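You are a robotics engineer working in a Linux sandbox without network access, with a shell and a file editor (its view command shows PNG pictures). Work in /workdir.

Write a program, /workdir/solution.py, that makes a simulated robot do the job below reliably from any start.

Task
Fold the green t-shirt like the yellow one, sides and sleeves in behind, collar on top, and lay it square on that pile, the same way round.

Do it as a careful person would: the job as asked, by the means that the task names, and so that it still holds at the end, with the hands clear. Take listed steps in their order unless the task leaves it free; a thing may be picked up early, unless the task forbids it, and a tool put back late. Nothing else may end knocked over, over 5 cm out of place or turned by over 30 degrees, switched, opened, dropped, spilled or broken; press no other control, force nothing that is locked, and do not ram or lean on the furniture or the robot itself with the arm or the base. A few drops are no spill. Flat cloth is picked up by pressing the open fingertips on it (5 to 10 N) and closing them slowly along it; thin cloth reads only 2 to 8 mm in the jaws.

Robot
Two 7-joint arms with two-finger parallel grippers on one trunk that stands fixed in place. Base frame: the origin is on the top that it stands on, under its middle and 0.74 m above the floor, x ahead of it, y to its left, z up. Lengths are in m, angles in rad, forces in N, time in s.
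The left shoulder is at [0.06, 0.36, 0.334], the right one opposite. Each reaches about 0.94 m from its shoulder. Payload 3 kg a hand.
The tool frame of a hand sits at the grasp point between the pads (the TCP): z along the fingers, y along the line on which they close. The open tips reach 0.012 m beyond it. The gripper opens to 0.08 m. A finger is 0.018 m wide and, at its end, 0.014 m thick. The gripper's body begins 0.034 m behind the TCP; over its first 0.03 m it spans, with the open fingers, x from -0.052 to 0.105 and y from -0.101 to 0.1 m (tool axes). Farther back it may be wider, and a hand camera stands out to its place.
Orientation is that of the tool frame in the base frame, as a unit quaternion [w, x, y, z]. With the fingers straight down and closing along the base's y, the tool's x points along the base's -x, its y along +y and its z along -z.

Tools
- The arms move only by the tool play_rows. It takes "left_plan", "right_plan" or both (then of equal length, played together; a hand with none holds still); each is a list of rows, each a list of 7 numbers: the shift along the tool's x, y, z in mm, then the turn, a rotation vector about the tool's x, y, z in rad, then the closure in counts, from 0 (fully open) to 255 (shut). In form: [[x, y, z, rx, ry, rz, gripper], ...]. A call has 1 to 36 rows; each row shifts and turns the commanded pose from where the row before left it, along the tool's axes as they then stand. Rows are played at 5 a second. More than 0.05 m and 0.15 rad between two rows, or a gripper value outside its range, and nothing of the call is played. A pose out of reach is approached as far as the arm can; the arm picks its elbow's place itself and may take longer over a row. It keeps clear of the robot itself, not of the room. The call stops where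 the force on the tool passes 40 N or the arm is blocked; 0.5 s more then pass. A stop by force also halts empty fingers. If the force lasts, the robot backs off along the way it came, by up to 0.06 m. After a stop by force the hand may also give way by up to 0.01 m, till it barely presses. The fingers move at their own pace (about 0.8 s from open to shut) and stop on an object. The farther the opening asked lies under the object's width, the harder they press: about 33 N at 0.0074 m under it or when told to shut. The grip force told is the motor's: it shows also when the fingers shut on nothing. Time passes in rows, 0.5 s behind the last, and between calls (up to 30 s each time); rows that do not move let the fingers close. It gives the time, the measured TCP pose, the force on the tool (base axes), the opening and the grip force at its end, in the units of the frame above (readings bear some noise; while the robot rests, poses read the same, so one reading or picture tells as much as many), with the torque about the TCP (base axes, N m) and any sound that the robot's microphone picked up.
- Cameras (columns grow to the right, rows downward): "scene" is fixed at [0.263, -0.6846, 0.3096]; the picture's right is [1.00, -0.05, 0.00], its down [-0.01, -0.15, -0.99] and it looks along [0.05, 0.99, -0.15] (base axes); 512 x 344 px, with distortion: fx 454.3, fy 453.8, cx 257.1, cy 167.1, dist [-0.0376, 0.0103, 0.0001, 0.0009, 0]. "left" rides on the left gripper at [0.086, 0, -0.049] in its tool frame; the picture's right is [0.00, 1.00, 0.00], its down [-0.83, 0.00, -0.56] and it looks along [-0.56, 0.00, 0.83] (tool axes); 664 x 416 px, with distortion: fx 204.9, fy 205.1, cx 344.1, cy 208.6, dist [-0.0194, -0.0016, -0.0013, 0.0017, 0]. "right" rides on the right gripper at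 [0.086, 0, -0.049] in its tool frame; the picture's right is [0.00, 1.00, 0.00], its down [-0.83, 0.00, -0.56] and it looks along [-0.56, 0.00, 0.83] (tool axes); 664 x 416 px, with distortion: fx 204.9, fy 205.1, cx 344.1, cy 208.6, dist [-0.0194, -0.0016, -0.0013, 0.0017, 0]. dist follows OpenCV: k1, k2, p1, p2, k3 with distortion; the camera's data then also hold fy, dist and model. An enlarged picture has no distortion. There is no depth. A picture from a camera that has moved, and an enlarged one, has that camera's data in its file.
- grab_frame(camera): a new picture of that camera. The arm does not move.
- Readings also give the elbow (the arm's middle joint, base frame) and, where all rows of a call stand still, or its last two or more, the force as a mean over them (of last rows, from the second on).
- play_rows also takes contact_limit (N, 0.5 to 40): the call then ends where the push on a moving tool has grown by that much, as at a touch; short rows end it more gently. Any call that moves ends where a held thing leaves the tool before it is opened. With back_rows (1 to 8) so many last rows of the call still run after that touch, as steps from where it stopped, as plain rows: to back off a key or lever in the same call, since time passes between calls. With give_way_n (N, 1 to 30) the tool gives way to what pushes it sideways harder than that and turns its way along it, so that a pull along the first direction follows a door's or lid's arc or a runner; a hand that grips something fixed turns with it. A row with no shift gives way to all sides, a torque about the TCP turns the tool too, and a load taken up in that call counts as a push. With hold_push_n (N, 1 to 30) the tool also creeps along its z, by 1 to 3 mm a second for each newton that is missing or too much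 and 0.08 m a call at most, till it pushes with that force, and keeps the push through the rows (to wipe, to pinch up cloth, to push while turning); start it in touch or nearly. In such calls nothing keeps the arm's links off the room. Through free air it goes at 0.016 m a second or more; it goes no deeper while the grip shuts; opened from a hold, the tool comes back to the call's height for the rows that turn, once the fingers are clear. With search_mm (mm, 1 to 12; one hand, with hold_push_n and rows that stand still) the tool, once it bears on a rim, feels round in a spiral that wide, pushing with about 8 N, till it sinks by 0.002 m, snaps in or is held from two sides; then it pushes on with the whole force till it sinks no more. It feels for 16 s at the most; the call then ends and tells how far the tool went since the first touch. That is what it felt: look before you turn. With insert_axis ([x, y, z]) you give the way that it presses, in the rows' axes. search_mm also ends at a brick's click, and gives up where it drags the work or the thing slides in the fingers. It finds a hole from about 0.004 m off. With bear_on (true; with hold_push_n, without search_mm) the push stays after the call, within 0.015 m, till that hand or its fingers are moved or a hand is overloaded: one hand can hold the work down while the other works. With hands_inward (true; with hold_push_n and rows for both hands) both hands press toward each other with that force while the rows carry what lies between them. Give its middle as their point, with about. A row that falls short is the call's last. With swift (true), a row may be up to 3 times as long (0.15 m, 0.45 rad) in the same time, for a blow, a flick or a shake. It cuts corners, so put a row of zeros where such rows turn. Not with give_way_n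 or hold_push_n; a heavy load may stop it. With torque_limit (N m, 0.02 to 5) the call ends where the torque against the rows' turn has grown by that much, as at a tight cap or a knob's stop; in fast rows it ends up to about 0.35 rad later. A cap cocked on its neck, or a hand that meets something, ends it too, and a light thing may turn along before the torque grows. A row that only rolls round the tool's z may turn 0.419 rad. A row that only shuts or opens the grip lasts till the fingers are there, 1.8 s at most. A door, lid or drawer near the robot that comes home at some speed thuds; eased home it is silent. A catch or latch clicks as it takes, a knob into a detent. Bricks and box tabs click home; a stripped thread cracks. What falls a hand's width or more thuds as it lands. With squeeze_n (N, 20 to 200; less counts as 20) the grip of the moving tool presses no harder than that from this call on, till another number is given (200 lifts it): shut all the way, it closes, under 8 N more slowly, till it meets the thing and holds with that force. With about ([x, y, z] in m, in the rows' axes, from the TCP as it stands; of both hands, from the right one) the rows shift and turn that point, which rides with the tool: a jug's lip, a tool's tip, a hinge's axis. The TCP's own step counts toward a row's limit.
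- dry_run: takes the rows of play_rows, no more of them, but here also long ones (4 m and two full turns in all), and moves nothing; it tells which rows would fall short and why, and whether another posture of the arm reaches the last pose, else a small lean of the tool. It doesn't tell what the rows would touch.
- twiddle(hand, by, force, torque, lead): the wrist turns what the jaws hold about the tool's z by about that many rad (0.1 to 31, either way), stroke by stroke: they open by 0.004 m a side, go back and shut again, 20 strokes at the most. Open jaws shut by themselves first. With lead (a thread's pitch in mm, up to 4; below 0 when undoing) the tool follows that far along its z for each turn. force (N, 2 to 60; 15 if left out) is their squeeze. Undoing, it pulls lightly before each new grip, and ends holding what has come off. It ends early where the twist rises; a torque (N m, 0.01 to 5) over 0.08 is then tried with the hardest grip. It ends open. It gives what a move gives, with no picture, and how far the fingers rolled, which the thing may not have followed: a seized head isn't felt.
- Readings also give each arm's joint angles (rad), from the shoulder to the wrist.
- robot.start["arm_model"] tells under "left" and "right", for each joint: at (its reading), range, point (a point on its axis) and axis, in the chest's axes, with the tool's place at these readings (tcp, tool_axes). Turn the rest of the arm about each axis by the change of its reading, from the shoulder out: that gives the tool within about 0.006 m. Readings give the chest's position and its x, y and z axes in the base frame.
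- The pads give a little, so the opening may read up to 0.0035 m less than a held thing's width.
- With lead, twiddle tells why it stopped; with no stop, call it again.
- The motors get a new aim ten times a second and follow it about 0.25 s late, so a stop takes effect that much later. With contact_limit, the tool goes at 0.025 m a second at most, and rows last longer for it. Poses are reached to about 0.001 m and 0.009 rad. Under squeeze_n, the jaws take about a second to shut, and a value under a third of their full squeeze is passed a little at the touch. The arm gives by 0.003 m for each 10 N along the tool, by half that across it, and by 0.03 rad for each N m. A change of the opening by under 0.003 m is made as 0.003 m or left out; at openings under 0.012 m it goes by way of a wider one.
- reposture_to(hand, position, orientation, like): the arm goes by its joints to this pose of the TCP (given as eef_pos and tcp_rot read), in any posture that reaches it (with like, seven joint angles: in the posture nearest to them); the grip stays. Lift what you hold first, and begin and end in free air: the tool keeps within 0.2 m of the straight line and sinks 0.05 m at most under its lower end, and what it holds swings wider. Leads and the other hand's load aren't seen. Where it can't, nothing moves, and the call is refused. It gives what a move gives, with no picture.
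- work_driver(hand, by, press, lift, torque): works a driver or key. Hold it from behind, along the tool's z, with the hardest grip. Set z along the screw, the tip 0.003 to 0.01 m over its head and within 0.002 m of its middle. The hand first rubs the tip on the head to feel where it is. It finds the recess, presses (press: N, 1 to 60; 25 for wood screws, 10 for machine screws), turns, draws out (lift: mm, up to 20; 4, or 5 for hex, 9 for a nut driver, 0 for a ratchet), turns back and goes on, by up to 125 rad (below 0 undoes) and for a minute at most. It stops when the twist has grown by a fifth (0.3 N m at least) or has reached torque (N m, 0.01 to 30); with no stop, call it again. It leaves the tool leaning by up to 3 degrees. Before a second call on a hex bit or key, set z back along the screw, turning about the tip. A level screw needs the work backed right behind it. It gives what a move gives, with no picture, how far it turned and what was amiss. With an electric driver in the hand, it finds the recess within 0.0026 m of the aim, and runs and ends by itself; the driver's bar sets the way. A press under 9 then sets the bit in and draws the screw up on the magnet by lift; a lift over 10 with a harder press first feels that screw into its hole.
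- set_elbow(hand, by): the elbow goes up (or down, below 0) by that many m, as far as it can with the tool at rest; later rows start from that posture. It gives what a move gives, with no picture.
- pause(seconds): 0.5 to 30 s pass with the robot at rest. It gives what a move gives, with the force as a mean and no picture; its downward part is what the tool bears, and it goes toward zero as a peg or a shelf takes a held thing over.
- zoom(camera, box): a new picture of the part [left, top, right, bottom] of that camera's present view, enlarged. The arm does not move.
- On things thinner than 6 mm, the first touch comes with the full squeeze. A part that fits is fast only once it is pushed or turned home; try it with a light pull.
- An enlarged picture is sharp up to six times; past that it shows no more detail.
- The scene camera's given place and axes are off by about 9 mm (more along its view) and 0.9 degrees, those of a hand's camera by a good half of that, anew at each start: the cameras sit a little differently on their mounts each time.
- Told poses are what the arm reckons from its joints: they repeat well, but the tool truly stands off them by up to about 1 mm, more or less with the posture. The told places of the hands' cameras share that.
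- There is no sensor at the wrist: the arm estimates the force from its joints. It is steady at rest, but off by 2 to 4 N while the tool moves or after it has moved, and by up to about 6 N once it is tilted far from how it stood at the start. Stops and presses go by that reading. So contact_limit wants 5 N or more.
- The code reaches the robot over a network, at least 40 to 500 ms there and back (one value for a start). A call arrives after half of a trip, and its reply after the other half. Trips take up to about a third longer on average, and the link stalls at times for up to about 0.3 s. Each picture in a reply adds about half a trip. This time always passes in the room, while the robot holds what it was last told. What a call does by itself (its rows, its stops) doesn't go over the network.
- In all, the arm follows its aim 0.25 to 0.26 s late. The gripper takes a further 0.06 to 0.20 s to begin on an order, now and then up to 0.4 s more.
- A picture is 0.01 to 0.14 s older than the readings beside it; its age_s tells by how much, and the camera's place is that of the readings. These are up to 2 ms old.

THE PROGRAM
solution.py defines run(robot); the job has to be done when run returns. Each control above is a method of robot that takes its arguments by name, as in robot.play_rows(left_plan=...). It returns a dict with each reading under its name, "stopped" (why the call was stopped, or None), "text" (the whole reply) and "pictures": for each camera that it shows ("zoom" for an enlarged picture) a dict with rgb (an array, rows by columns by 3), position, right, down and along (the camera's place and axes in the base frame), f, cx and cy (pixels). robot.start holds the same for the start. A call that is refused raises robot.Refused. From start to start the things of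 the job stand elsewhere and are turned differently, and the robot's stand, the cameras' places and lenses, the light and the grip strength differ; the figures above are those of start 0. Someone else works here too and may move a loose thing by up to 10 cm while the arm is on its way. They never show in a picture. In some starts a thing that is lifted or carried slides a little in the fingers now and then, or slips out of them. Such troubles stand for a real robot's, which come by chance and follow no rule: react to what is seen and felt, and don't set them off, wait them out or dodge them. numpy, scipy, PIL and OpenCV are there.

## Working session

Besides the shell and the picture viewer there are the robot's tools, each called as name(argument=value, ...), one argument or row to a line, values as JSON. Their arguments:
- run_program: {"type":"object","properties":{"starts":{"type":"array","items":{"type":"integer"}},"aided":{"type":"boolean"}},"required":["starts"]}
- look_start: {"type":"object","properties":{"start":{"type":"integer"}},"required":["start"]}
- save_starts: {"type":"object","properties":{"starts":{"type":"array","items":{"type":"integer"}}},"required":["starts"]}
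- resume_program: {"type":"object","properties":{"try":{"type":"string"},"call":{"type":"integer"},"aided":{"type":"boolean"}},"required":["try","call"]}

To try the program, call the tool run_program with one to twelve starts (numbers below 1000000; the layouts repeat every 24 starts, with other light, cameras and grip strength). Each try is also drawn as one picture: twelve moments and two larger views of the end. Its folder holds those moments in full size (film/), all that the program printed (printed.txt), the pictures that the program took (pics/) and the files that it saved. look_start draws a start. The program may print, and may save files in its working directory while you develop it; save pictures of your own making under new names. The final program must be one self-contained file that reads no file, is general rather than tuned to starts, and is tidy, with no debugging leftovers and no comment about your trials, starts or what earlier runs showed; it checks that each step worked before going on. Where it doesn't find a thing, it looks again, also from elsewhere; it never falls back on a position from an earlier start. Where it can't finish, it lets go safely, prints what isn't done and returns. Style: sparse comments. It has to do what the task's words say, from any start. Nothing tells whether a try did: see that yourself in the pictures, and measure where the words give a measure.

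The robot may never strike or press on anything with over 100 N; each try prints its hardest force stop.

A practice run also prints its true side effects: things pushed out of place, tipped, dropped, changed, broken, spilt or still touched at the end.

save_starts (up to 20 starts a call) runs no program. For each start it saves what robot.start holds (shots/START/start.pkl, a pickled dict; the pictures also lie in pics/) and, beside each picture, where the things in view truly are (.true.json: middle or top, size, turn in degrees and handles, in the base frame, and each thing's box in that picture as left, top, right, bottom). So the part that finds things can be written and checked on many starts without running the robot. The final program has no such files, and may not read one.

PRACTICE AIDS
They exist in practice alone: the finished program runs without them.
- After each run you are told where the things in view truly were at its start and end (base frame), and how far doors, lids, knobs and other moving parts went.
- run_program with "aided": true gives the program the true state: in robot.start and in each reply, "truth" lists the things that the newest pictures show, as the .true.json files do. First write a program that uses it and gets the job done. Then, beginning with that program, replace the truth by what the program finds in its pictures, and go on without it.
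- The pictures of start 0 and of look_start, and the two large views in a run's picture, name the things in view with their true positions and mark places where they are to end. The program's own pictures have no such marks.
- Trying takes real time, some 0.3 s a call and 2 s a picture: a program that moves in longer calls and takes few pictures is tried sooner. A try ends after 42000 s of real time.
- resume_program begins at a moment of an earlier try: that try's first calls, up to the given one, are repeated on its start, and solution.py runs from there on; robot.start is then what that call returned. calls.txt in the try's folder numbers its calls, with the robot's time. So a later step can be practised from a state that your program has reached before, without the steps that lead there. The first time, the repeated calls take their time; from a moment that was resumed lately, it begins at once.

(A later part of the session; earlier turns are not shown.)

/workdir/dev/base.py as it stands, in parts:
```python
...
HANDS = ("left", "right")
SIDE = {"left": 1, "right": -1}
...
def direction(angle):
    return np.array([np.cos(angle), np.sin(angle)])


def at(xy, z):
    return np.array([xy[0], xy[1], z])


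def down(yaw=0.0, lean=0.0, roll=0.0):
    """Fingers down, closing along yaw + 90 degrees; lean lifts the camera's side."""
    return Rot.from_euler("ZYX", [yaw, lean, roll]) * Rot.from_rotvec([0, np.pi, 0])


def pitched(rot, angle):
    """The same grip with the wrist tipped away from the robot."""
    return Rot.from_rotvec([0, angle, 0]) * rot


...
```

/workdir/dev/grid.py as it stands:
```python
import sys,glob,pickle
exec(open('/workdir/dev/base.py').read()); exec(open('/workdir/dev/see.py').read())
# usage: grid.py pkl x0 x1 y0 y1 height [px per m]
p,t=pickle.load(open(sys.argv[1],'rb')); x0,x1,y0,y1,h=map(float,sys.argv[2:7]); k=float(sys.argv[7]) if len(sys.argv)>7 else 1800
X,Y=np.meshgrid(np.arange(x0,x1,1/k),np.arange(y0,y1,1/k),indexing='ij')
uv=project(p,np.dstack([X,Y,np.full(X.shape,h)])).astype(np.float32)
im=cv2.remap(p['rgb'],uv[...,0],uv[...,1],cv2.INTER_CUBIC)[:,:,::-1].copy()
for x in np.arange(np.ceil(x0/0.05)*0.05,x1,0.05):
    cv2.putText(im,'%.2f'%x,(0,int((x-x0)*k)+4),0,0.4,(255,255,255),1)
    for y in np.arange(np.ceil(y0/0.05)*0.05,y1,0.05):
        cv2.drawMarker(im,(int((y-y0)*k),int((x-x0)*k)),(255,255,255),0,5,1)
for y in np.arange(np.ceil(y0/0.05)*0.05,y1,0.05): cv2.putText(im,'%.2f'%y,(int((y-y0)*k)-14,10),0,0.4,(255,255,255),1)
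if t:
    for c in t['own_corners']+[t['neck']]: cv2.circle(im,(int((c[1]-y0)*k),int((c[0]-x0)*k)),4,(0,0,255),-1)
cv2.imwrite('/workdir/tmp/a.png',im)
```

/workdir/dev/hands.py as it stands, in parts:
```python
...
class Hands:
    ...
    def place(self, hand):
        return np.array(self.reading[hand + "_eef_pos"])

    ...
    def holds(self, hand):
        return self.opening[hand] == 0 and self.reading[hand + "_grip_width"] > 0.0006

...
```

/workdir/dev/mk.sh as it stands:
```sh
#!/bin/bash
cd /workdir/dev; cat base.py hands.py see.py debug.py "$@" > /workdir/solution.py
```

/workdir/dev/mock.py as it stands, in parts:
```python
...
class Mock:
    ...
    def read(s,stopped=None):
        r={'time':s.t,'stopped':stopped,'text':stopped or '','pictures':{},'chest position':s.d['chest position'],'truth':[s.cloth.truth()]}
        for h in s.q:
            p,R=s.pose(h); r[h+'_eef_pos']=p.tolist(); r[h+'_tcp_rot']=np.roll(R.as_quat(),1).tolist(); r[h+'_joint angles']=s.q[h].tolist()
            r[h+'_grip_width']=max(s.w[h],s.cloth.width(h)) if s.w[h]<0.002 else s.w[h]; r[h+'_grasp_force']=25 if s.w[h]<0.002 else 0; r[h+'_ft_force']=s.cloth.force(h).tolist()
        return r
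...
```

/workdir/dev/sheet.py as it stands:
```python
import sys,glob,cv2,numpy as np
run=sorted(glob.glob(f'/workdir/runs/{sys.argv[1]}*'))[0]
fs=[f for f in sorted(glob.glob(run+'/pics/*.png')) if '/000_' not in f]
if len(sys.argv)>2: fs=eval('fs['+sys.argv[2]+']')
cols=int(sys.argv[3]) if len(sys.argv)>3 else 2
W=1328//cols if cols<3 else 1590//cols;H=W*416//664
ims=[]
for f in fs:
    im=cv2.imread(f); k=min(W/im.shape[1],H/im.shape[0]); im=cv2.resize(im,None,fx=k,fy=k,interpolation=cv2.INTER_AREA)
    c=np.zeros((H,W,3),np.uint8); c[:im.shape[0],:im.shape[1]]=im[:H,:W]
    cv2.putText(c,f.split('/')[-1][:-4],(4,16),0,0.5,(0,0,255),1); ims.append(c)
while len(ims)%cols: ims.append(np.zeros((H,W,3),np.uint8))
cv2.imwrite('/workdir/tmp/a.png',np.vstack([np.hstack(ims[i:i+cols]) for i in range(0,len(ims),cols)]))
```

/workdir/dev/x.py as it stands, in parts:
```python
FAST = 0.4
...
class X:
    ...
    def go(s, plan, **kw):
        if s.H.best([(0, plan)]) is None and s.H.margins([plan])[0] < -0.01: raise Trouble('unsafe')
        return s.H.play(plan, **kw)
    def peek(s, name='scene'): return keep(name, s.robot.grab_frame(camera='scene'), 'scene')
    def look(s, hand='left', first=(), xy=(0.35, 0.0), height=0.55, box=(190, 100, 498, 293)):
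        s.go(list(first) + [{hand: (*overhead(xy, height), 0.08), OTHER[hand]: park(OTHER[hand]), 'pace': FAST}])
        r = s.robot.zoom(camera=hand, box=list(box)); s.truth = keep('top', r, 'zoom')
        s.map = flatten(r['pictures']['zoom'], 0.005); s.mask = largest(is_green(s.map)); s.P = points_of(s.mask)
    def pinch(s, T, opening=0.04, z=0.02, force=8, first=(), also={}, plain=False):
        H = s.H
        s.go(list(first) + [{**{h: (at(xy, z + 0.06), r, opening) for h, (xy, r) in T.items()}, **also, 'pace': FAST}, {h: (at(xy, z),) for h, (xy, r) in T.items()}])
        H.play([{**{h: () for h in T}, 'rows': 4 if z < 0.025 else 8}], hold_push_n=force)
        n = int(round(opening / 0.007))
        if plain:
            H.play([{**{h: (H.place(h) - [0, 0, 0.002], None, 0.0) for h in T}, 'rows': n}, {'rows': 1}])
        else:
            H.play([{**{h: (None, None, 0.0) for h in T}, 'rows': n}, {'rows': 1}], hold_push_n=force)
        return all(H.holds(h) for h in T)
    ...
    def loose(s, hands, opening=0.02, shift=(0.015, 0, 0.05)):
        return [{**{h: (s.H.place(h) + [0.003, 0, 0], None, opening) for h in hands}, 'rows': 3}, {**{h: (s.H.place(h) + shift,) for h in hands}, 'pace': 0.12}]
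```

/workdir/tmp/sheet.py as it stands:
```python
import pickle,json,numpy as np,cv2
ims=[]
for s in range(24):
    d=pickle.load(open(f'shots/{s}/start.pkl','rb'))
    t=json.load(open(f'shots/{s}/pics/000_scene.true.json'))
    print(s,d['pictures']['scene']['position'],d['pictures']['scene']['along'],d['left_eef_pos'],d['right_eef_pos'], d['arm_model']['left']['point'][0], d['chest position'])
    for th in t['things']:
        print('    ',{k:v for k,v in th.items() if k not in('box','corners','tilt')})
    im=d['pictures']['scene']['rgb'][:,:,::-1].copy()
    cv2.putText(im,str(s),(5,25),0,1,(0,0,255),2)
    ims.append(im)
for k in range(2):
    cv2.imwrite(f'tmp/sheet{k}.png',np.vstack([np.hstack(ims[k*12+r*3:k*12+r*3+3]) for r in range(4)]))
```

View /workdir/tmp/a.png

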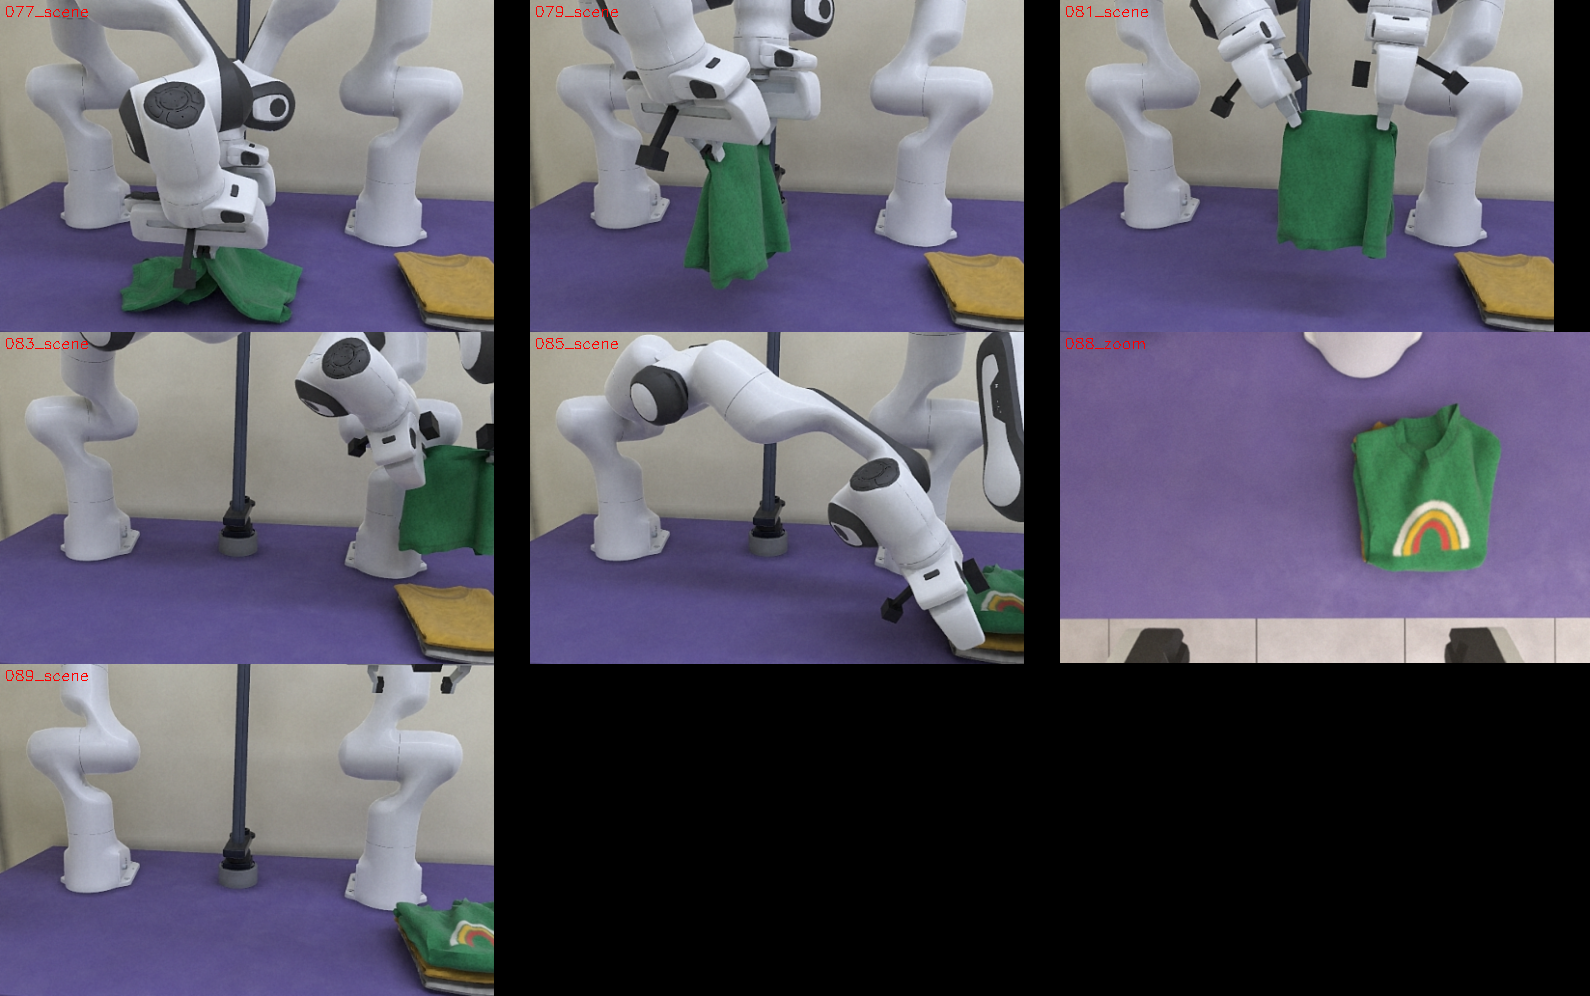

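```bash
cd /workdir; python3 dev/grid.py runs/014_start3/p06_top.pkl 0.14 0.48 0.28 0.60 0.055 2400; cp tmp/a.png tmp/b.png
```

```text
(no output)
```

View /workdir/tmp/b.png

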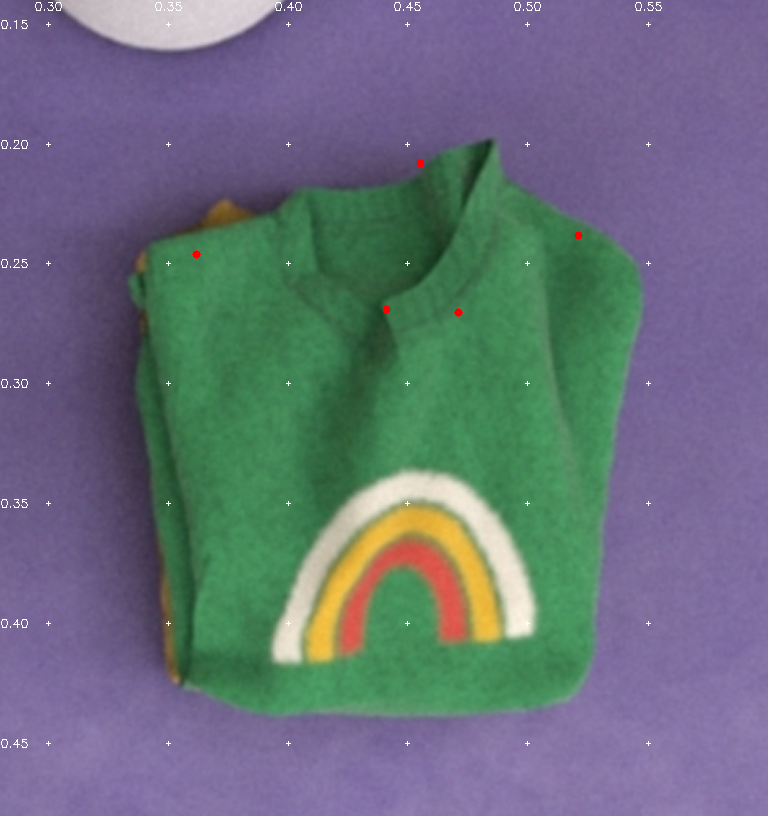

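View /workdir/runs/014_start3/film.png

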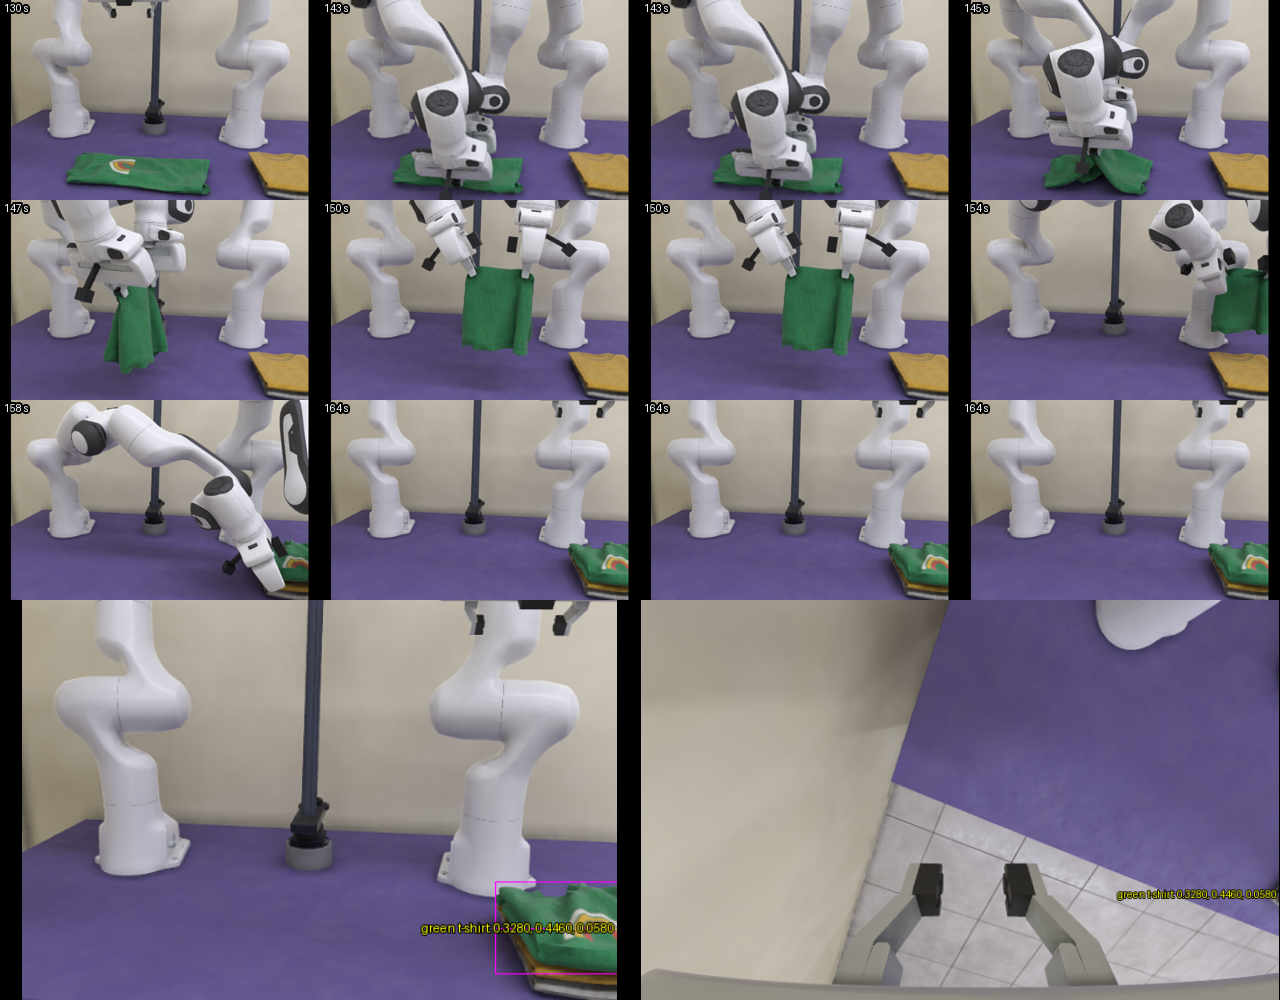

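```bash
cd /workdir; python3 - <<'EOF'
import pickle,glob
for f in ['runs/014_start3/p06_top.pkl','runs/013_start3/p06_top.pkl','runs/012_start3/p04_top.pkl','runs/011_start3/p03_top.pkl']:
    print(pickle.load(open(f,'rb'))[1])
r=pickle.load(open('runs/014_start3/state.pkl','rb')); print(r.keys()); print(r['text'])
EOF
python3 dev/tops.py 007 0,1,2,3,4,5 : 0.62
```

```text
{'name': 'green t-shirt', 'centre': [0.328, 0.446, 0.058], 'corners': [[0.195, 0.485, 0.06], [0.239, 0.346, 0.068], [0.425, 0.359, 0.056], [0.426, 0.52, 0.061]], 'top_z': 0.09, 'own_corners': [[0.246, 0.362, 0.054], [0.238, 0.521, 0.05], [0.269, 0.441, 0.047], [0.27, 0.471, 0.062]], 'lies_open': 0.28, 'neck': [0.208, 0.455, 0.043]}
{'name': 'green t-shirt', 'centre': [0.294, 0.438, 0.063], 'corners': [[0.205, 0.542, 0.044], [0.239, 0.332, 0.05], [0.42, 0.411, 0.062], [0.365, 0.492, 0.054]], 'top_z': 0.098, 'own_corners': [[0.236, 0.394, 0.043], [0.268, 0.462, 0.043], [0.201, 0.458, 0.014], [0.205, 0.417, 0.046]], 'lies_open': 0.22, 'neck': [0.204, 0.465, 0.058]}
{'name': 'green t-shirt', 'centre': [0.357, -0.01, 0.012], 'corners': [[0.284, 0.219, 0.027], [0.312, -0.209, 0.021], [0.44, -0.18, 0.008], [0.434, 0.205, 0.004]], 'top_z': 0.036, 'own_corners': [[0.393, 0.194, 0.008], [0.295, 0.205, 0.002], [0.39, -0.094, 0.001], [0.314, -0.121, 0.017]], 'lies_open': 0.45, 'neck': [0.335, -0.203, 0.012]}
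{'name': 'green t-shirt', 'centre': [0.308, -0.008, 0.005], 'corners': [[0.163, 0.168, 0.006], [0.179, -0.187, 0.006], [0.523, -0.142, 0.001], [0.526, 0.137, 0.011]], 'top_z': 0.026, 'own_corners': [[0.501, -0.149, 0.002], [0.523, 0.137, 0.001], [0.217, 0.153, 0.001], [0.223, -0.164, 0.001]], 'lies_open': 0.86, 'neck': [0.115, 0.001, 0.002]}
dict_keys(['stopped', 'text', 'time', 'left_eef_pos', 'left_tcp_rot', 'left_ft_force', 'left_moment', 'left_grip_width', 'left_grasp_force', 'left_joint angles', 'left_elbow', 'right_eef_pos', 'right_tcp_rot', 'right_ft_force', 'right_moment', 'right_grip_width', 'right_grasp_force', 'right_joint angles', 'right_elbow', "left joints allow a turn about the tool's z of", "right joints allow a turn about the tool's z of", 'chest position', 'chest axes', 'stops so far', 'truth'])
time: 163.7
left_eef_pos: [0.4029, 0.3007, 0.4618]
left_tcp_rot: [-0.291, 0.001, 0.957, -0.002]
left_ft_force: [0.9, 0.8, -0.6]
left_moment: [-0.16, 0.26, -0.05]
left_grip_width: 0.0799
left_grasp_force: 0.1
left_joint angles: [0.176, -0.267, -0.049, 1.995, 0.07, 1.998, 0.141]
left_elbow: [0.0572, 0.365, 0.661]
right_eef_pos: [0.4394, -0.4997, 0.3306]
right_tcp_rot: [-0.148, -0.198, 0.968, -0.029]
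right_ft_force: [2.3, -2.1, 0.0]
right_moment: [0.19, 0.32, -0.09]
right_grip_width: 0.0303
right_grasp_force: 0.2
right_joint angles: [0.265, -0.326, -0.492, 2.346, -0.325, 1.36, -0.476]
right_elbow: [0.039, -0.4059, 0.657]
left joints allow a turn about the tool's z of: [3.84, -1.92]
right joints allow a turn about the tool's z of: [2.618, -4.014]
chest position: [0.0, -0.0001, 0.3339]
chest axes: [[1.0, -0.0003, 0.0], [0.0003, 1.0, 0.0], [0.0, 0.0, 1.0]]
stops so far: 1, the hardest at 59 N
```

View /workdir/tmp/a.png

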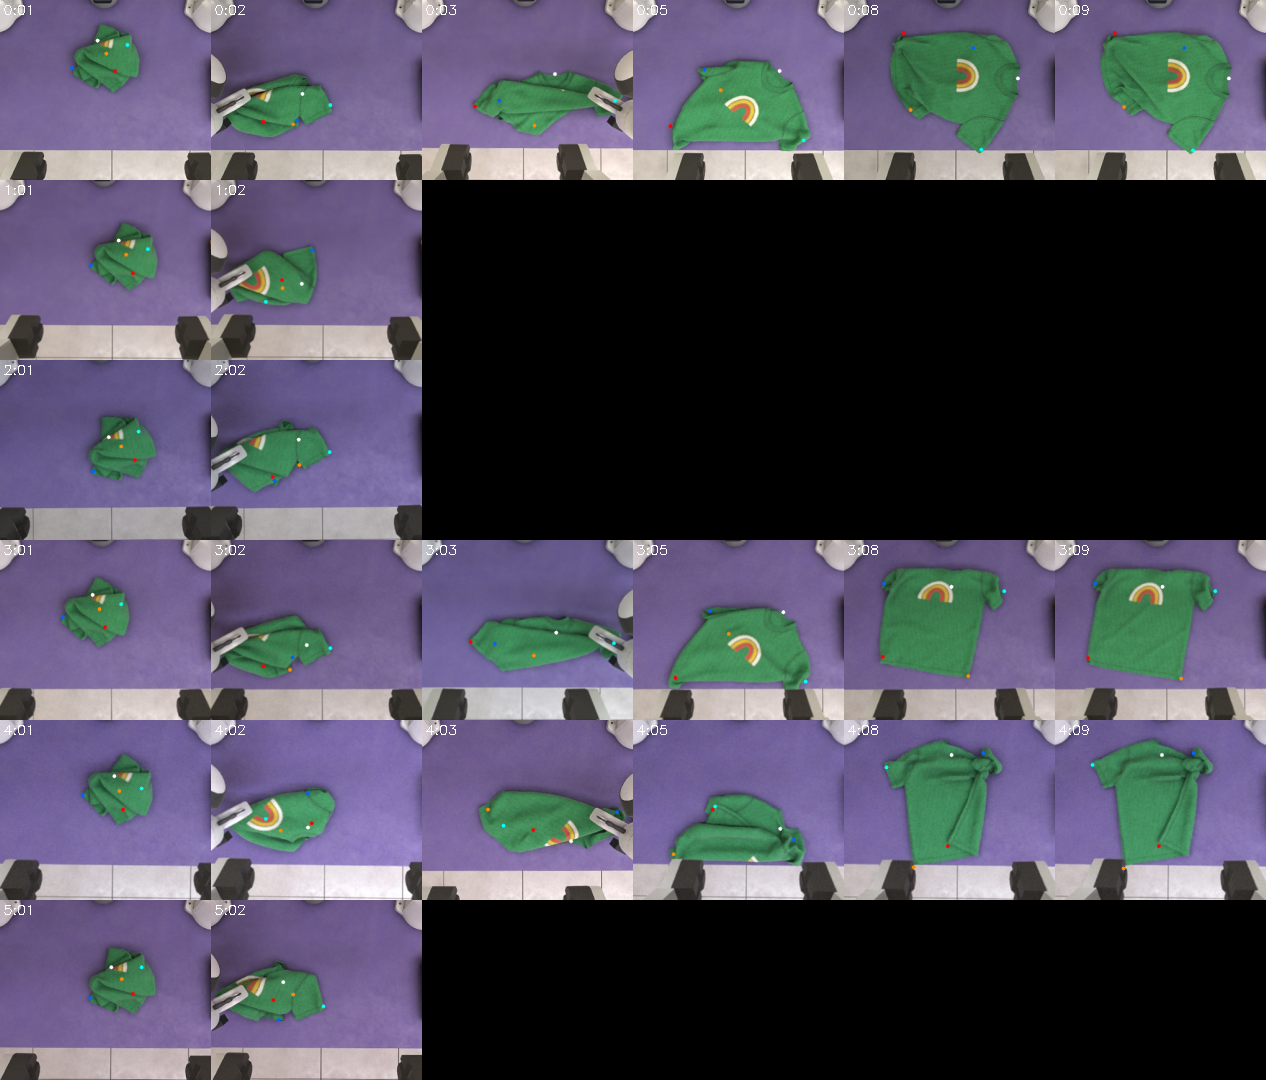

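```bash
cd /workdir; python3 - <<'EOF'
s=open('/workdir/dev/x.py').read()
s=s.replace("first=(), also={}, plain=False):","first=(), also={}, plain=False, n=None):").replace("        n = int(round(opening / 0.007))\n","        n = n or int(round(opening / 0.007))\n")
open('/workdir/dev/x.py','w').write(s)
EOF
cat > dev/e9.py <<'EOF'

def run(robot):
    x = X(robot); H = x.H
    T = {'right': (np.array([0.162, -0.093]), down(0, 0.35)), 'left': (np.array([0.482, -0.096]), down(-np.pi))}
    first = [{'left': (np.array([0.48, 0.05, 0.25]), down(-np.pi * 0.55)), 'right': (np.array([0.3, -0.22, 0.2]), down(0, 0.35)), 'pace': FAST}]
    if not x.pinch(T, first=first, n=3):
        if not x.pinch({h: v for h, v in T.items() if not H.holds(h)}): return
    def both(c, z, pitch=0, turn=-0.3, half=0.1655, lean=0.0, **kw):
        R = Rot.from_rotvec([0, 0, turn])
        return {**{h: (at(c, z) + R.apply([0, SIDE[h] * half, 0]), R * pitched(down(-SIDE[h] * np.pi / 2, lean), pitch)) for h in HANDS}, **kw}
    n = direction(-0.3); A = np.array([0.445, -0.03])
    x.go([{h: (H.place(h) + [0.04, 0.05, 0.1],) for h in HANDS}, both([0.43, 0.02], 0.3, 0.3, -1.1), both([0.38, 0.0], 0.37, 0.3, -0.55), both(A - 0.21 * n, 0.35, 0.65), {'rows': 2}]); x.peek()
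    x.go([both(A - 0.21 * n, 0.32, 0.65), both(A - 0.10 * n, 0.15, 0.4, pace=0.18), both(A - 0.025 * n, 0.04, 0.3, pace=0.15), both(A, 0.026, 0.3, pace=0.1)])
    x.look(first=x.loose(HANDS))
    B = A - 0.176 * n
    g = both(B, 0.0, half=0.163, lean=0.15)
    first = [both(B + [0.05, 0], 0.2, half=0.2, pace=FAST)]
    if not x.pinch({h: (g[h][0][:2], g[h][1]) for h in HANDS}, z=0.022, first=first): return
    x.go([both(B + 0.06 * n, 0.10, lean=0.1, pace=0.15), both(B + 0.16 * n, 0.175, pace=0.15), {'rows': 2}]); x.peek()
    x.go([both(B + 0.09 * n, 0.125, -0.1, lean=0.1, pace=0.12), both(B + 0.02 * n, 0.045, -0.1, lean=0.2, pace=0.12), both(B - 0.003 * n, 0.028, -0.1, lean=0.2, pace=0.1)]); x.peek()
    x.look(first=x.loose(HANDS, shift=(-0.005, 0, 0.05)))
EOF
dev/mk.sh x.py e9.py; STATE=/workdir/runs/011_start3/state.pkl python3 dev/mock.py static 3; grep -v ^pic runs/m_start3/log.txt | cut -c1-230 
```

```text
plan 1 cost 0.00 margin 0.008 right joints
  t=3.8 real=0 n=15 swift l:[ 0.482 -0.096  0.02 ] miss=0.000 w=0.0398 F=[0. 0. 0.] q=[ 0.5  0.8  0.3  1.9 -0.4  0.6 -2. ] r:[ 0.162 -0.093  0.02 ] miss=0.000 w=0.0398 F=[0. 0. 0.] q=[0.2 0.4 0.8 2.9 0.2 0.2 0.8]
  t=6.4 real=0 n=4 hold_push_n l:[ 0.482 -0.096  0.016] miss=0.004 w=0.0398 F=[0. 0. 0.] q=[ 0.5  0.8  0.3  1.9 -0.4  0.6 -2. ] r:[ 0.161 -0.093  0.016] miss=0.004 w=0.0398 F=[0. 0. 0.] q=[0.2 0.4 0.8 2.9 0.2 0.2 0.8]
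  t=9.0 real=0 n=4 hold_push_n l:[ 0.482 -0.096  0.016] miss=0.000 w=0.0040 F=[0. 0. 0.] q=[ 0.5  0.8  0.3  1.9 -0.4  0.6 -2. ] r:[ 0.161 -0.093  0.016] miss=0.000 w=0.0040 F=[0. 0. 0.] q=[0.2 0.4 0.8 2.9 0.2 0.2 0.8]
plan 1 cost 0.00 margin 0.012 right joints
  t=13.8 real=1 n=20  l:[0.293 0.19  0.35 ] miss=0.000 w=0.0040 F=[0. 0. 0.] q=[ 0.2 -0.4  0.3  2.4  0.2  1.8 -1.5] r:[ 0.195 -0.126  0.35 ] miss=0.000 w=0.0040 F=[0. 0. 0.] q=[ 0.3 -0.7  0.3  2.7  0.6  1.7 -0.9]
plan 1 cost 0.00 margin 0.020 right joints
  t=17.8 real=1 n=14  l:[0.494 0.128 0.026] miss=0.000 w=0.0040 F=[0. 0. 0.] q=[ 0.2  0.6  0.2  2.2 -0.1  0.7 -1.3] r:[ 0.396 -0.188  0.026] miss=0.000 w=0.0040 F=[0. 0. 0.] q=[ 0.1  0.3  0.3  2.6  0.2  0.4 -1.1]
plan 1 cost 0.00 margin 0.036 right joints
  t=21.4 real=1 n=14 swift l:[0.394 0.    0.461] miss=0.000 w=0.0800 F=[0. 0. 0.] q=[0.4 0.1 0.3 1.6 0.4 1.9 0.7] r:[ 0.44 -0.5   0.33] miss=0.000 w=0.0201 F=[0. 0. 0.] q=[-0.3 -0.3  0.   2.4 -0.2  1.3 -0.6]
plan 1 cost 0.00 margin -0.016 right reachTraceback (most recent call last):
  File "/workdir/dev/mock.py", line 97, in <module>
    m=Mock(S,start,cloth); t=time.time(); S.run(m); print('start',start,'sim %.0f real %.0f'%(m.t,time.time()-t),cloth.report() if hasattr(cloth,'report') else '')
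                                          ~~~~~^^^
  File "/workdir/solution.py", line 363, in run
    if not x.pinch({h: (g[h][0][:2], g[h][1]) for h in HANDS}, z=0.022, first=first): return
           ~~~~~~~^^^^^^^^^^^^^^^^^^^^^^^^^^^^^^^^^^^^^^^^^^^^^^^^^^^^^^^^^^^^^^^^^^
  File "/workdir/solution.py", line 327, in pinch
    s.go(list(first) + [{**{h: (at(xy, z + 0.06), r, opening) for h, (xy, r) in T.items()}, **also, 'pace': FAST}, {h: (at(xy, z),) for h, (xy, r) in T.items()}])
    ~~~~^^^^^^^^^^^^^^^^^^^^^^^^^^^^^^^^^^^^^^^^^^^^^^^^^^^^^^^^^^^^^^^^^^^^^^^^^^^^^^^^^^^^^^^^^^^^^^^^^^^^^^^^^^^^^^^^^^^^^^^^^^^^^^^^^^^^^^^^^^^^^^^^^^^^^^^^^^
  File "/workdir/solution.py", line 318, in go
    if s.H.best([(0, plan)]) is None and s.H.margins([plan])[0] < -0.01: raise Trouble('unsafe')
                                                                         ^^^^^^^^^^^^^^^^^^^^^^^
sol.Trouble: unsafe
```

```bash
cd /workdir; python3 - <<'EOF'
s=open('/workdir/dev/e9.py').read()
s=s.replace("down(-SIDE[h] * np.pi / 2, lean)","down(-SIDE[h] * np.pi / 2, lean * (2 if h == 'right' else 1))").replace("half=0.163, lean=0.15","half=0.163, lean=0.2").replace("both(B + 0.06 * n, 0.10, lean=0.1,","both(B + 0.06 * n, 0.10, lean=0.15,").replace("-0.1, lean=0.1,","-0.1, lean=0.15,").replace("-0.1, lean=0.2","-0.1, lean=0.23")
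open('/workdir/dev/e9.py','w').write(s)
EOF
dev/mk.sh x.py e9.py; STATE=/workdir/runs/011_start3/state.pkl python3 dev/mock.py static 3; grep -v ^pic runs/m_start3/log.txt | cut -c1-230 | tail -12
```

```text
  t=17.8 real=1 n=14  l:[0.494 0.128 0.026] miss=0.000 w=0.0040 F=[0. 0. 0.] q=[ 0.2  0.6  0.2  2.2 -0.1  0.7 -1.3] r:[ 0.396 -0.188  0.026] miss=0.000 w=0.0040 F=[0. 0. 0.] q=[ 0.1  0.3  0.3  2.6  0.2  0.4 -1.1]
plan 1 cost 0.00 margin 0.036 right joints
  t=21.4 real=1 n=14 swift l:[0.394 0.    0.461] miss=0.000 w=0.0800 F=[0. 0. 0.] q=[0.4 0.1 0.3 1.6 0.4 1.9 0.7] r:[ 0.44 -0.5   0.33] miss=0.000 w=0.0201 F=[0. 0. 0.] q=[-0.3 -0.3  0.   2.4 -0.2  1.3 -0.6]
plan 1 cost 0.00 margin -0.003 right joints
  t=25.0 real=1 n=12 swift l:[0.325 0.178 0.022] miss=0.000 w=0.0398 F=[0. 0. 0.] q=[ 0.4  0.3  0.1  2.8 -1.1  0.3 -0.3] r:[ 0.229 -0.134  0.022] miss=0.000 w=0.0398 F=[0. 0. 0.] q=[ 0.2  0.3  0.6  2.8 -0.6  0.6  0.2]
  t=27.6 real=1 n=4 hold_push_n l:[0.325 0.179 0.016] miss=0.006 w=0.0398 F=[0. 0. 0.] q=[ 0.4  0.3  0.1  2.8 -1.1  0.3 -0.3] r:[ 0.228 -0.136  0.016] miss=0.007 w=0.0398 F=[0. 0. 0.] q=[ 0.2  0.3  0.6  2.8 -0.7  0.6  0.2]
  t=30.8 real=1 n=7 hold_push_n l:[0.325 0.179 0.016] miss=0.000 w=0.0040 F=[0. 0. 0.] q=[ 0.4  0.3  0.1  2.8 -1.1  0.3 -0.3] r:[ 0.228 -0.136  0.016] miss=0.000 w=0.0040 F=[0. 0. 0.] q=[ 0.2  0.3  0.6  2.8 -0.7  0.6  0.2]
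plan 1 cost 0.00 margin 0.015 right joints
  t=33.8 real=1 n=11  l:[0.479 0.133 0.175] miss=0.000 w=0.0040 F=[0. 0. 0.] q=[ 0.1  0.1  0.4  2.5 -0.   0.6 -1.4] r:[ 0.381 -0.183  0.175] miss=0.000 w=0.0040 F=[0. 0. 0.] q=[ 0.1 -0.3  0.5  2.8  0.2  0.6 -0.9]
plan 1 cost 0.00 margin 0.016 right joints
  t=37.2 real=1 n=11  l:[0.323 0.181 0.028] miss=0.000 w=0.0040 F=[0. 0. 0.] q=[ 0.3  0.3  0.2  2.8 -1.4  0.3 -0. ] r:[ 0.225 -0.135  0.028] miss=0.000 w=0.0040 F=[0. 0. 0.] q=[ 0.1  0.4  0.8  2.7 -0.8  0.7  0.4]
plan 1 cost 0.00 margin -0.077 left reachTraceback (most recent call last):
  File "/workdir/dev/mock.py", line 97, in <module>
    m=Mock(S,start,cloth); t=time.time(); S.run(m); print('start',start,'sim %.0f real %.0f'%(m.t,time.time()-t),cloth.report() if hasattr(cloth,'report') else '')
                                          ~~~~~^^^
  File "/workdir/solution.py", line 366, in run
    x.look(first=x.loose(HANDS, shift=(-0.005, 0, 0.05)))
    ~~~~~~^^^^^^^^^^^^^^^^^^^^^^^^^^^^^^^^^^^^^^^^^^^^^^^
  File "/workdir/solution.py", line 322, in look
    s.go(list(first) + [{hand: (*overhead(xy, height), 0.08), OTHER[hand]: park(OTHER[hand]), 'pace': FAST}])
    ~~~~^^^^^^^^^^^^^^^^^^^^^^^^^^^^^^^^^^^^^^^^^^^^^^^^^^^^^^^^^^^^^^^^^^^^^^^^^^^^^^^^^^^^^^^^^^^^^^^^^^^^^
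  File "/workdir/solution.py", line 318, in go
    if s.H.best([(0, plan)]) is None and s.H.margins([plan])[0] < -0.01: raise Trouble('unsafe')
                                                                         ^^^^^^^^^^^^^^^^^^^^^^^
sol.Trouble: unsafe
```

```bash
cd /workdir; python3 - <<'EOF'
s=open('/workdir/dev/e9.py').read()
s=s.replace("turn=-0.3, half","turn=-0.12, half").replace("direction(-0.3); A = np.array([0.445, -0.03])","direction(-0.12); A = np.array([0.475, -0.02])").replace("lean * (2 if h == 'right' else 1)","lean * (1.3 if h == 'right' else 0.7)").replace("shift=(-0.005, 0, 0.05))","shift=(0.0, 0, 0.05)) + [both(B + [0.1, 0], 0.15, half=0.18)]").replace("0.21 * n","0.25 * n").replace("A - 0.10 * n","A - 0.11 * n")
open('/workdir/dev/e9.py','w').write(s)
EOF
dev/mk.sh x.py e9.py; STATE=/workdir/runs/011_start3/state.pkl python3 dev/mock.py static 3; grep -v ^pic runs/m_start3/log.txt | cut -c1-230 | tail -16
```

```text
start 3 sim 42 real 1 
plan 1 cost 0.00 margin 0.012 right joints
  t=14.0 real=1 n=21  l:[0.247 0.174 0.35 ] miss=0.000 w=0.0040 F=[0. 0. 0.] q=[ 0.2 -0.5  0.3  2.5  0.3  1.8 -1.3] r:[ 0.207 -0.154  0.35 ] miss=0.000 w=0.0040 F=[0. 0. 0.] q=[ 0.3 -0.7  0.3  2.6  0.5  1.8 -1.1]
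plan 1 cost 0.00 margin 0.029 right joints
  t=18.2 real=1 n=15  l:[0.495 0.144 0.026] miss=0.000 w=0.0040 F=[0. 0. 0.] q=[ 0.2  0.5  0.2  2.2 -0.1  0.7 -1.2] r:[ 0.455 -0.184  0.026] miss=0.000 w=0.0040 F=[0. 0. 0.] q=[ 0.1  0.4  0.2  2.4  0.1  0.6 -1.2]
plan 1 cost 0.00 margin 0.049 right joints
  t=21.6 real=1 n=13 swift l:[0.394 0.    0.461] miss=0.000 w=0.0800 F=[0. 0. 0.] q=[0.4 0.1 0.3 1.6 0.4 1.9 0.7] r:[ 0.44 -0.5   0.33] miss=0.000 w=0.0201 F=[0. 0. 0.] q=[-0.2 -0.3 -0.1  2.4 -0.2  1.3 -0.6]
plan 1 cost 0.00 margin 0.003 right joints
  t=25.0 real=1 n=11 swift l:[0.32  0.163 0.022] miss=0.000 w=0.0398 F=[0. 0. 0.] q=[ 0.4  0.3  0.1  2.8 -0.9  0.2 -0.3] r:[ 0.281 -0.161  0.022] miss=0.000 w=0.0398 F=[0. 0. 0.] q=[ 0.3  0.3  0.4  2.8 -0.8  0.4  0. ]
  t=27.6 real=1 n=4 hold_push_n l:[0.32  0.164 0.016] miss=0.006 w=0.0398 F=[0. 0. 0.] q=[ 0.4  0.3  0.1  2.8 -0.9  0.2 -0.3] r:[ 0.281 -0.162  0.016] miss=0.006 w=0.0398 F=[0. 0. 0.] q=[ 0.3  0.3  0.3  2.8 -0.9  0.4  0. ]
  t=30.8 real=1 n=7 hold_push_n l:[0.32  0.164 0.016] miss=0.000 w=0.0040 F=[0. 0. 0.] q=[ 0.4  0.3  0.1  2.8 -0.9  0.2 -0.3] r:[ 0.281 -0.162  0.016] miss=0.000 w=0.0040 F=[0. 0. 0.] q=[ 0.3  0.3  0.3  2.8 -0.9  0.4  0. ]
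plan 1 cost 0.00 margin 0.017 right joints
  t=33.8 real=1 n=11  l:[0.479 0.146 0.175] miss=0.000 w=0.0040 F=[0. 0. 0.] q=[ 0.1  0.   0.4  2.5 -0.   0.6 -1.2] r:[ 0.439 -0.182  0.175] miss=0.000 w=0.0040 F=[0. 0. 0.] q=[ 0.1 -0.1  0.4  2.7  0.1  0.6 -1.1]
plan 1 cost 0.00 margin 0.019 right joints
  t=37.2 real=1 n=11  l:[0.317 0.166 0.028] miss=0.000 w=0.0040 F=[0. 0. 0.] q=[ 0.3  0.3  0.2  2.8 -1.3  0.2  0.1] r:[ 0.277 -0.163  0.028] miss=0.000 w=0.0040 F=[0. 0. 0.] q=[ 0.2  0.3  0.5  2.8 -1.   0.5  0.2]
plan 1 cost 0.00 margin 0.009 right joints
  t=41.6 real=1 n=16 swift l:[0.394 0.    0.461] miss=0.000 w=0.0800 F=[0. 0. 0.] q=[0.3 0.1 0.4 1.6 0.3 1.9 0.7] r:[ 0.44 -0.5   0.33] miss=0.000 w=0.0201 F=[0. 0. 0.] q=[-0.4 -0.3  0.1  2.4 -0.2  1.3 -0.6]
```

resume_program(
  try="011_start3",
  call=38,
  aided=true,
)

```text
start 3: the program ran to its end; ended at 150 s after 17 calls; force stops 3, the hardest at 71 N; side effects: none; picture: runs/015_start3/film.png
truly, at the start (base frame, m): green t-shirt middle [0.267, -0.006, 0.022], its own corners (two of the hem, then the upper outer ends) [[0.321, 0.008, 0.003], [0.262, -0.01, 0.002], [0.247, 0.061, 0.001], [0.289, -0.127, 0.001]], the middle of its top edge [0.216, -0.031, 0.002], 22% lying open; folded yellow t-shirt middle [0.319, 0.435, 0.031], turned 91.0 degrees; folded cream t-shirt middle [0.32, 0.443, 0.01], turned 89.0 degrees
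truly, at the end (base frame, m): green t-shirt middle [0.389, -0.024, 0.01], its own corners (two of the hem, then the upper outer ends) [[0.465, 0.177, 0.004], [0.367, 0.183, 0.002], [0.392, -0.122, 0.014], [0.369, -0.12, 0.007]], the middle of its top edge [0.346, -0.214, 0.002], 56% lying open
```

```bash
cd /workdir; cut -c1-260 runs/015*/log.txt; python3 dev/sheet.py 015 -5: 2
```

```text
plan 1 cost 0.00 margin 0.008 right joints
  t=111.9 real=18 n=15 swift l:[ 0.48  -0.097  0.02 ] miss=0.002 w=0.0396 F=[-1.3 -0.6  0.6] q=[ 0.5  0.8  0.3  1.9 -0.4  0.6 -2. ] r:[ 0.161 -0.096  0.018] miss=0.004 w=0.0403 F=[-0.2 -3.1  1.1] q=[0.2 0.4 0.8 2.9 0.2 0.2 0.7]
  t=113.2 real=40 n=4 hold_push_n l:[ 0.481 -0.097  0.016] miss=0.004 w=0.0396 F=[-2.1  0.4  6.9] q=[ 0.5  0.8  0.3  1.9 -0.4  0.6 -2. ] r:[ 0.16  -0.096  0.017] miss=0.001 w=0.0403 F=[ 0.9 -5.5 11.4] q=[0.2 0.4 0.8 2.9 0.2 0.2 0.7]
  t=115.2 real=78 n=4 hold_push_n l:[ 0.481 -0.099  0.017] miss=0.002 w=0.0129 F=[-0.8  0.2  3. ] q=[ 0.5  0.8  0.3  1.9 -0.4  0.6 -2. ] r:[ 0.161 -0.095  0.018] miss=0.001 w=0.0126 F=[ 0.9 -3.4  1.4] q=[0.2 0.4 0.8 2.9 0.2 0.2 0.7]
    !! ['stops so far: 1, the hardest at 60 N', 'stopped in row 2 (right hand): the force on the tool passed its limit at 60 N (the readings are from after the stop); the commanded pose is now the measured one']
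plan 1 cost 0.00 margin 0.012 right joints
  t=120.7 real=181 n=21  l:[0.247 0.175 0.35 ] miss=0.001 w=0.0044 F=[ 2.4  0.6 -1.4] q=[ 0.2 -0.5  0.3  2.5  0.3  1.8 -1.3] r:[ 0.207 -0.155  0.349] miss=0.002 w=0.0033 F=[ 0.  -3.3 -0.1] q=[ 0.4 -0.7  0.2  2.6  0.5  1.7 -1. ]
    !! ['stops so far: 1, the hardest at 60 N']
pic 1 scene {'own_corners': [[0.245, 0.202, 0.298], [0.222, 0.229, 0.119], [0.166, -0.08, 0.013], [0.227, -0.11, 0.209]], 'neck': [0.166, -0.178, 0.248], 'lies_open': 0.17}
plan 1 cost 0.00 margin 0.029 right joints
  t=124.6 real=251 n=15  l:[0.496 0.146 0.027] miss=0.002 w=0.0044 F=[-0.2  0.3  0.9] q=[ 0.2  0.5  0.2  2.2 -0.1  0.7 -1.2] r:[ 0.455 -0.183  0.026] miss=0.001 w=0.0033 F=[ 0.6 -1.7  0.7] q=[ 0.2  0.4  0.2  2.4  0.1  0.6 -1.2]
    !! ['stops so far: 1, the hardest at 60 N']
plan 1 cost 0.00 margin 0.049 right joints
  t=133.0 real=328 n=13 swift l:[ 0.392 -0.001  0.461] miss=0.002 w=0.0799 F=[ 0.5  1.4 -0.5] q=[0.4 0.1 0.3 1.6 0.4 1.9 0.7] r:[ 0.438 -0.499  0.332] miss=0.003 w=0.0200 F=[ 1.  -2.5 -1.3] q=[-0.1 -0.3 -0.1  2.4 -0.2  1.3 -0.6]
    !! ['stops so far: 1, the hardest at 60 N']
pic 2 top {'own_corners': [[0.467, 0.18, 0.005], [0.289, 0.222, 0.002], [0.185, -0.072, 0.001], [0.372, -0.121, 0.006]], 'neck': [0.361, -0.217, 0.002], 'lies_open': 0.72}
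plan 1 cost 0.00 margin 0.003 right joints
  t=136.0 real=340 n=11 swift l:[0.319 0.161 0.022] miss=0.002 w=0.0400 F=[-0.2 -0.6  0.8] q=[ 0.4  0.3  0.1  2.8 -0.9  0.2 -0.3] r:[ 0.279 -0.161  0.022] miss=0.002 w=0.0400 F=[ 1.4 -2.1 -0.5] q=[ 0.3  0.3  0.3  2.8 -0.8  0.4 -0. ]
    !! ['stops so far: 1, the hardest at 60 N']
  t=137.5 real=362 n=4 hold_push_n l:[0.32  0.162 0.016] miss=0.006 w=0.0400 F=[-0.1 -0.6  1.7] q=[ 0.4  0.3  0.1  2.8 -0.9  0.2 -0.3] r:[ 0.28  -0.163  0.017] miss=0.006 w=0.0400 F=[ 2.3 -1.8  2.4] q=[ 0.4  0.3  0.3  2.8 -0.8  0.4  0. ]
    !! ['stops so far: 2, the hardest at 71 N', 'stopped in row 4 (right hand): the force on the tool passed its limit at 71 N (the readings are from after the stop); the commanded pose is now the measured one']
  t=139.4 real=395 n=7 hold_push_n l:[0.32  0.161 0.015] miss=0.001 w=0.0022 F=[-0.8  2.1 11.6] q=[ 0.4  0.3  0.1  2.8 -0.9  0.2 -0.3] r:[ 0.281 -0.161  0.016] miss=0.002 w=0.0056 F=[ 1.  -2.7  9. ] q=[ 0.4  0.3  0.3  2.8 -0.8  0.4  0. ]
    !! ['stops so far: 3, the hardest at 71 N', 'stopped in row 5 (left hand): the force on the tool passed its limit at 67 N (the readings are from after the stop); the commanded pose is now the measured one']
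plan 1 cost 0.00 margin 0.017 right joints
  t=142.3 real=522 n=11  l:[0.479 0.146 0.174] miss=0.001 w=0.0022 F=[-0.4  0.3 -0.8] q=[ 0.1  0.   0.3  2.5 -0.   0.6 -1.2] r:[ 0.439 -0.183  0.175] miss=0.001 w=0.0030 F=[ 2.  -3.7  0.3] q=[ 0.2 -0.1  0.3  2.7  0.1  0.6 -1. ]
    !! ['stops so far: 3, the hardest at 71 N']
pic 3 scene {'own_corners': [[0.465, 0.177, 0.005], [0.464, 0.186, 0.106], [0.394, -0.121, 0.032], [0.371, -0.12, 0.007]], 'neck': [0.442, -0.219, 0.09], 'lies_open': 0.25}
plan 1 cost 0.00 margin 0.019 right joints
  t=145.2 real=645 n=11  l:[0.317 0.166 0.028] miss=0.000 w=0.0022 F=[ 0.2 -0.3  0.6] q=[ 0.3  0.3  0.2  2.8 -1.3  0.2  0.1] r:[ 0.277 -0.163  0.029] miss=0.001 w=0.0030 F=[ 3.9 -1.8  0.2] q=[ 0.3  0.2  0.4  2.8 -1.   0.4  0.2]
    !! ['stops so far: 3, the hardest at 71 N']
pic 4 scene {'own_corners': [[0.465, 0.177, 0.004], [0.365, 0.183, 0.002], [0.39, -0.123, 0.015], [0.369, -0.12, 0.007]], 'neck': [0.345, -0.213, 0.003], 'lies_open': 0.55}
plan 1 cost 0.00 margin 0.009 right joints
  t=149.4 real=717 n=16 swift l:[0.393 0.001 0.463] miss=0.002 w=0.0799 F=[ 1.6  2.1 -0.3] q=[0.3 0.1 0.4 1.6 0.4 1.9 0.7] r:[ 0.439 -0.5    0.331] miss=0.002 w=0.0204 F=[ 2.2 -2.2  0.9] q=[-0.3 -0.3 -0.   2.4 -0.2  1.3 -0.6]
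    !! ['stops so far: 3, the hardest at 71 N']
pic 5 top {'own_corners': [[0.465, 0.177, 0.004], [0.367, 0.183, 0.002], [0.392, -0.122, 0.014], [0.369, -0.12, 0.007]], 'neck': [0.346, -0.214, 0.002], 'lies_open': 0.56}
```

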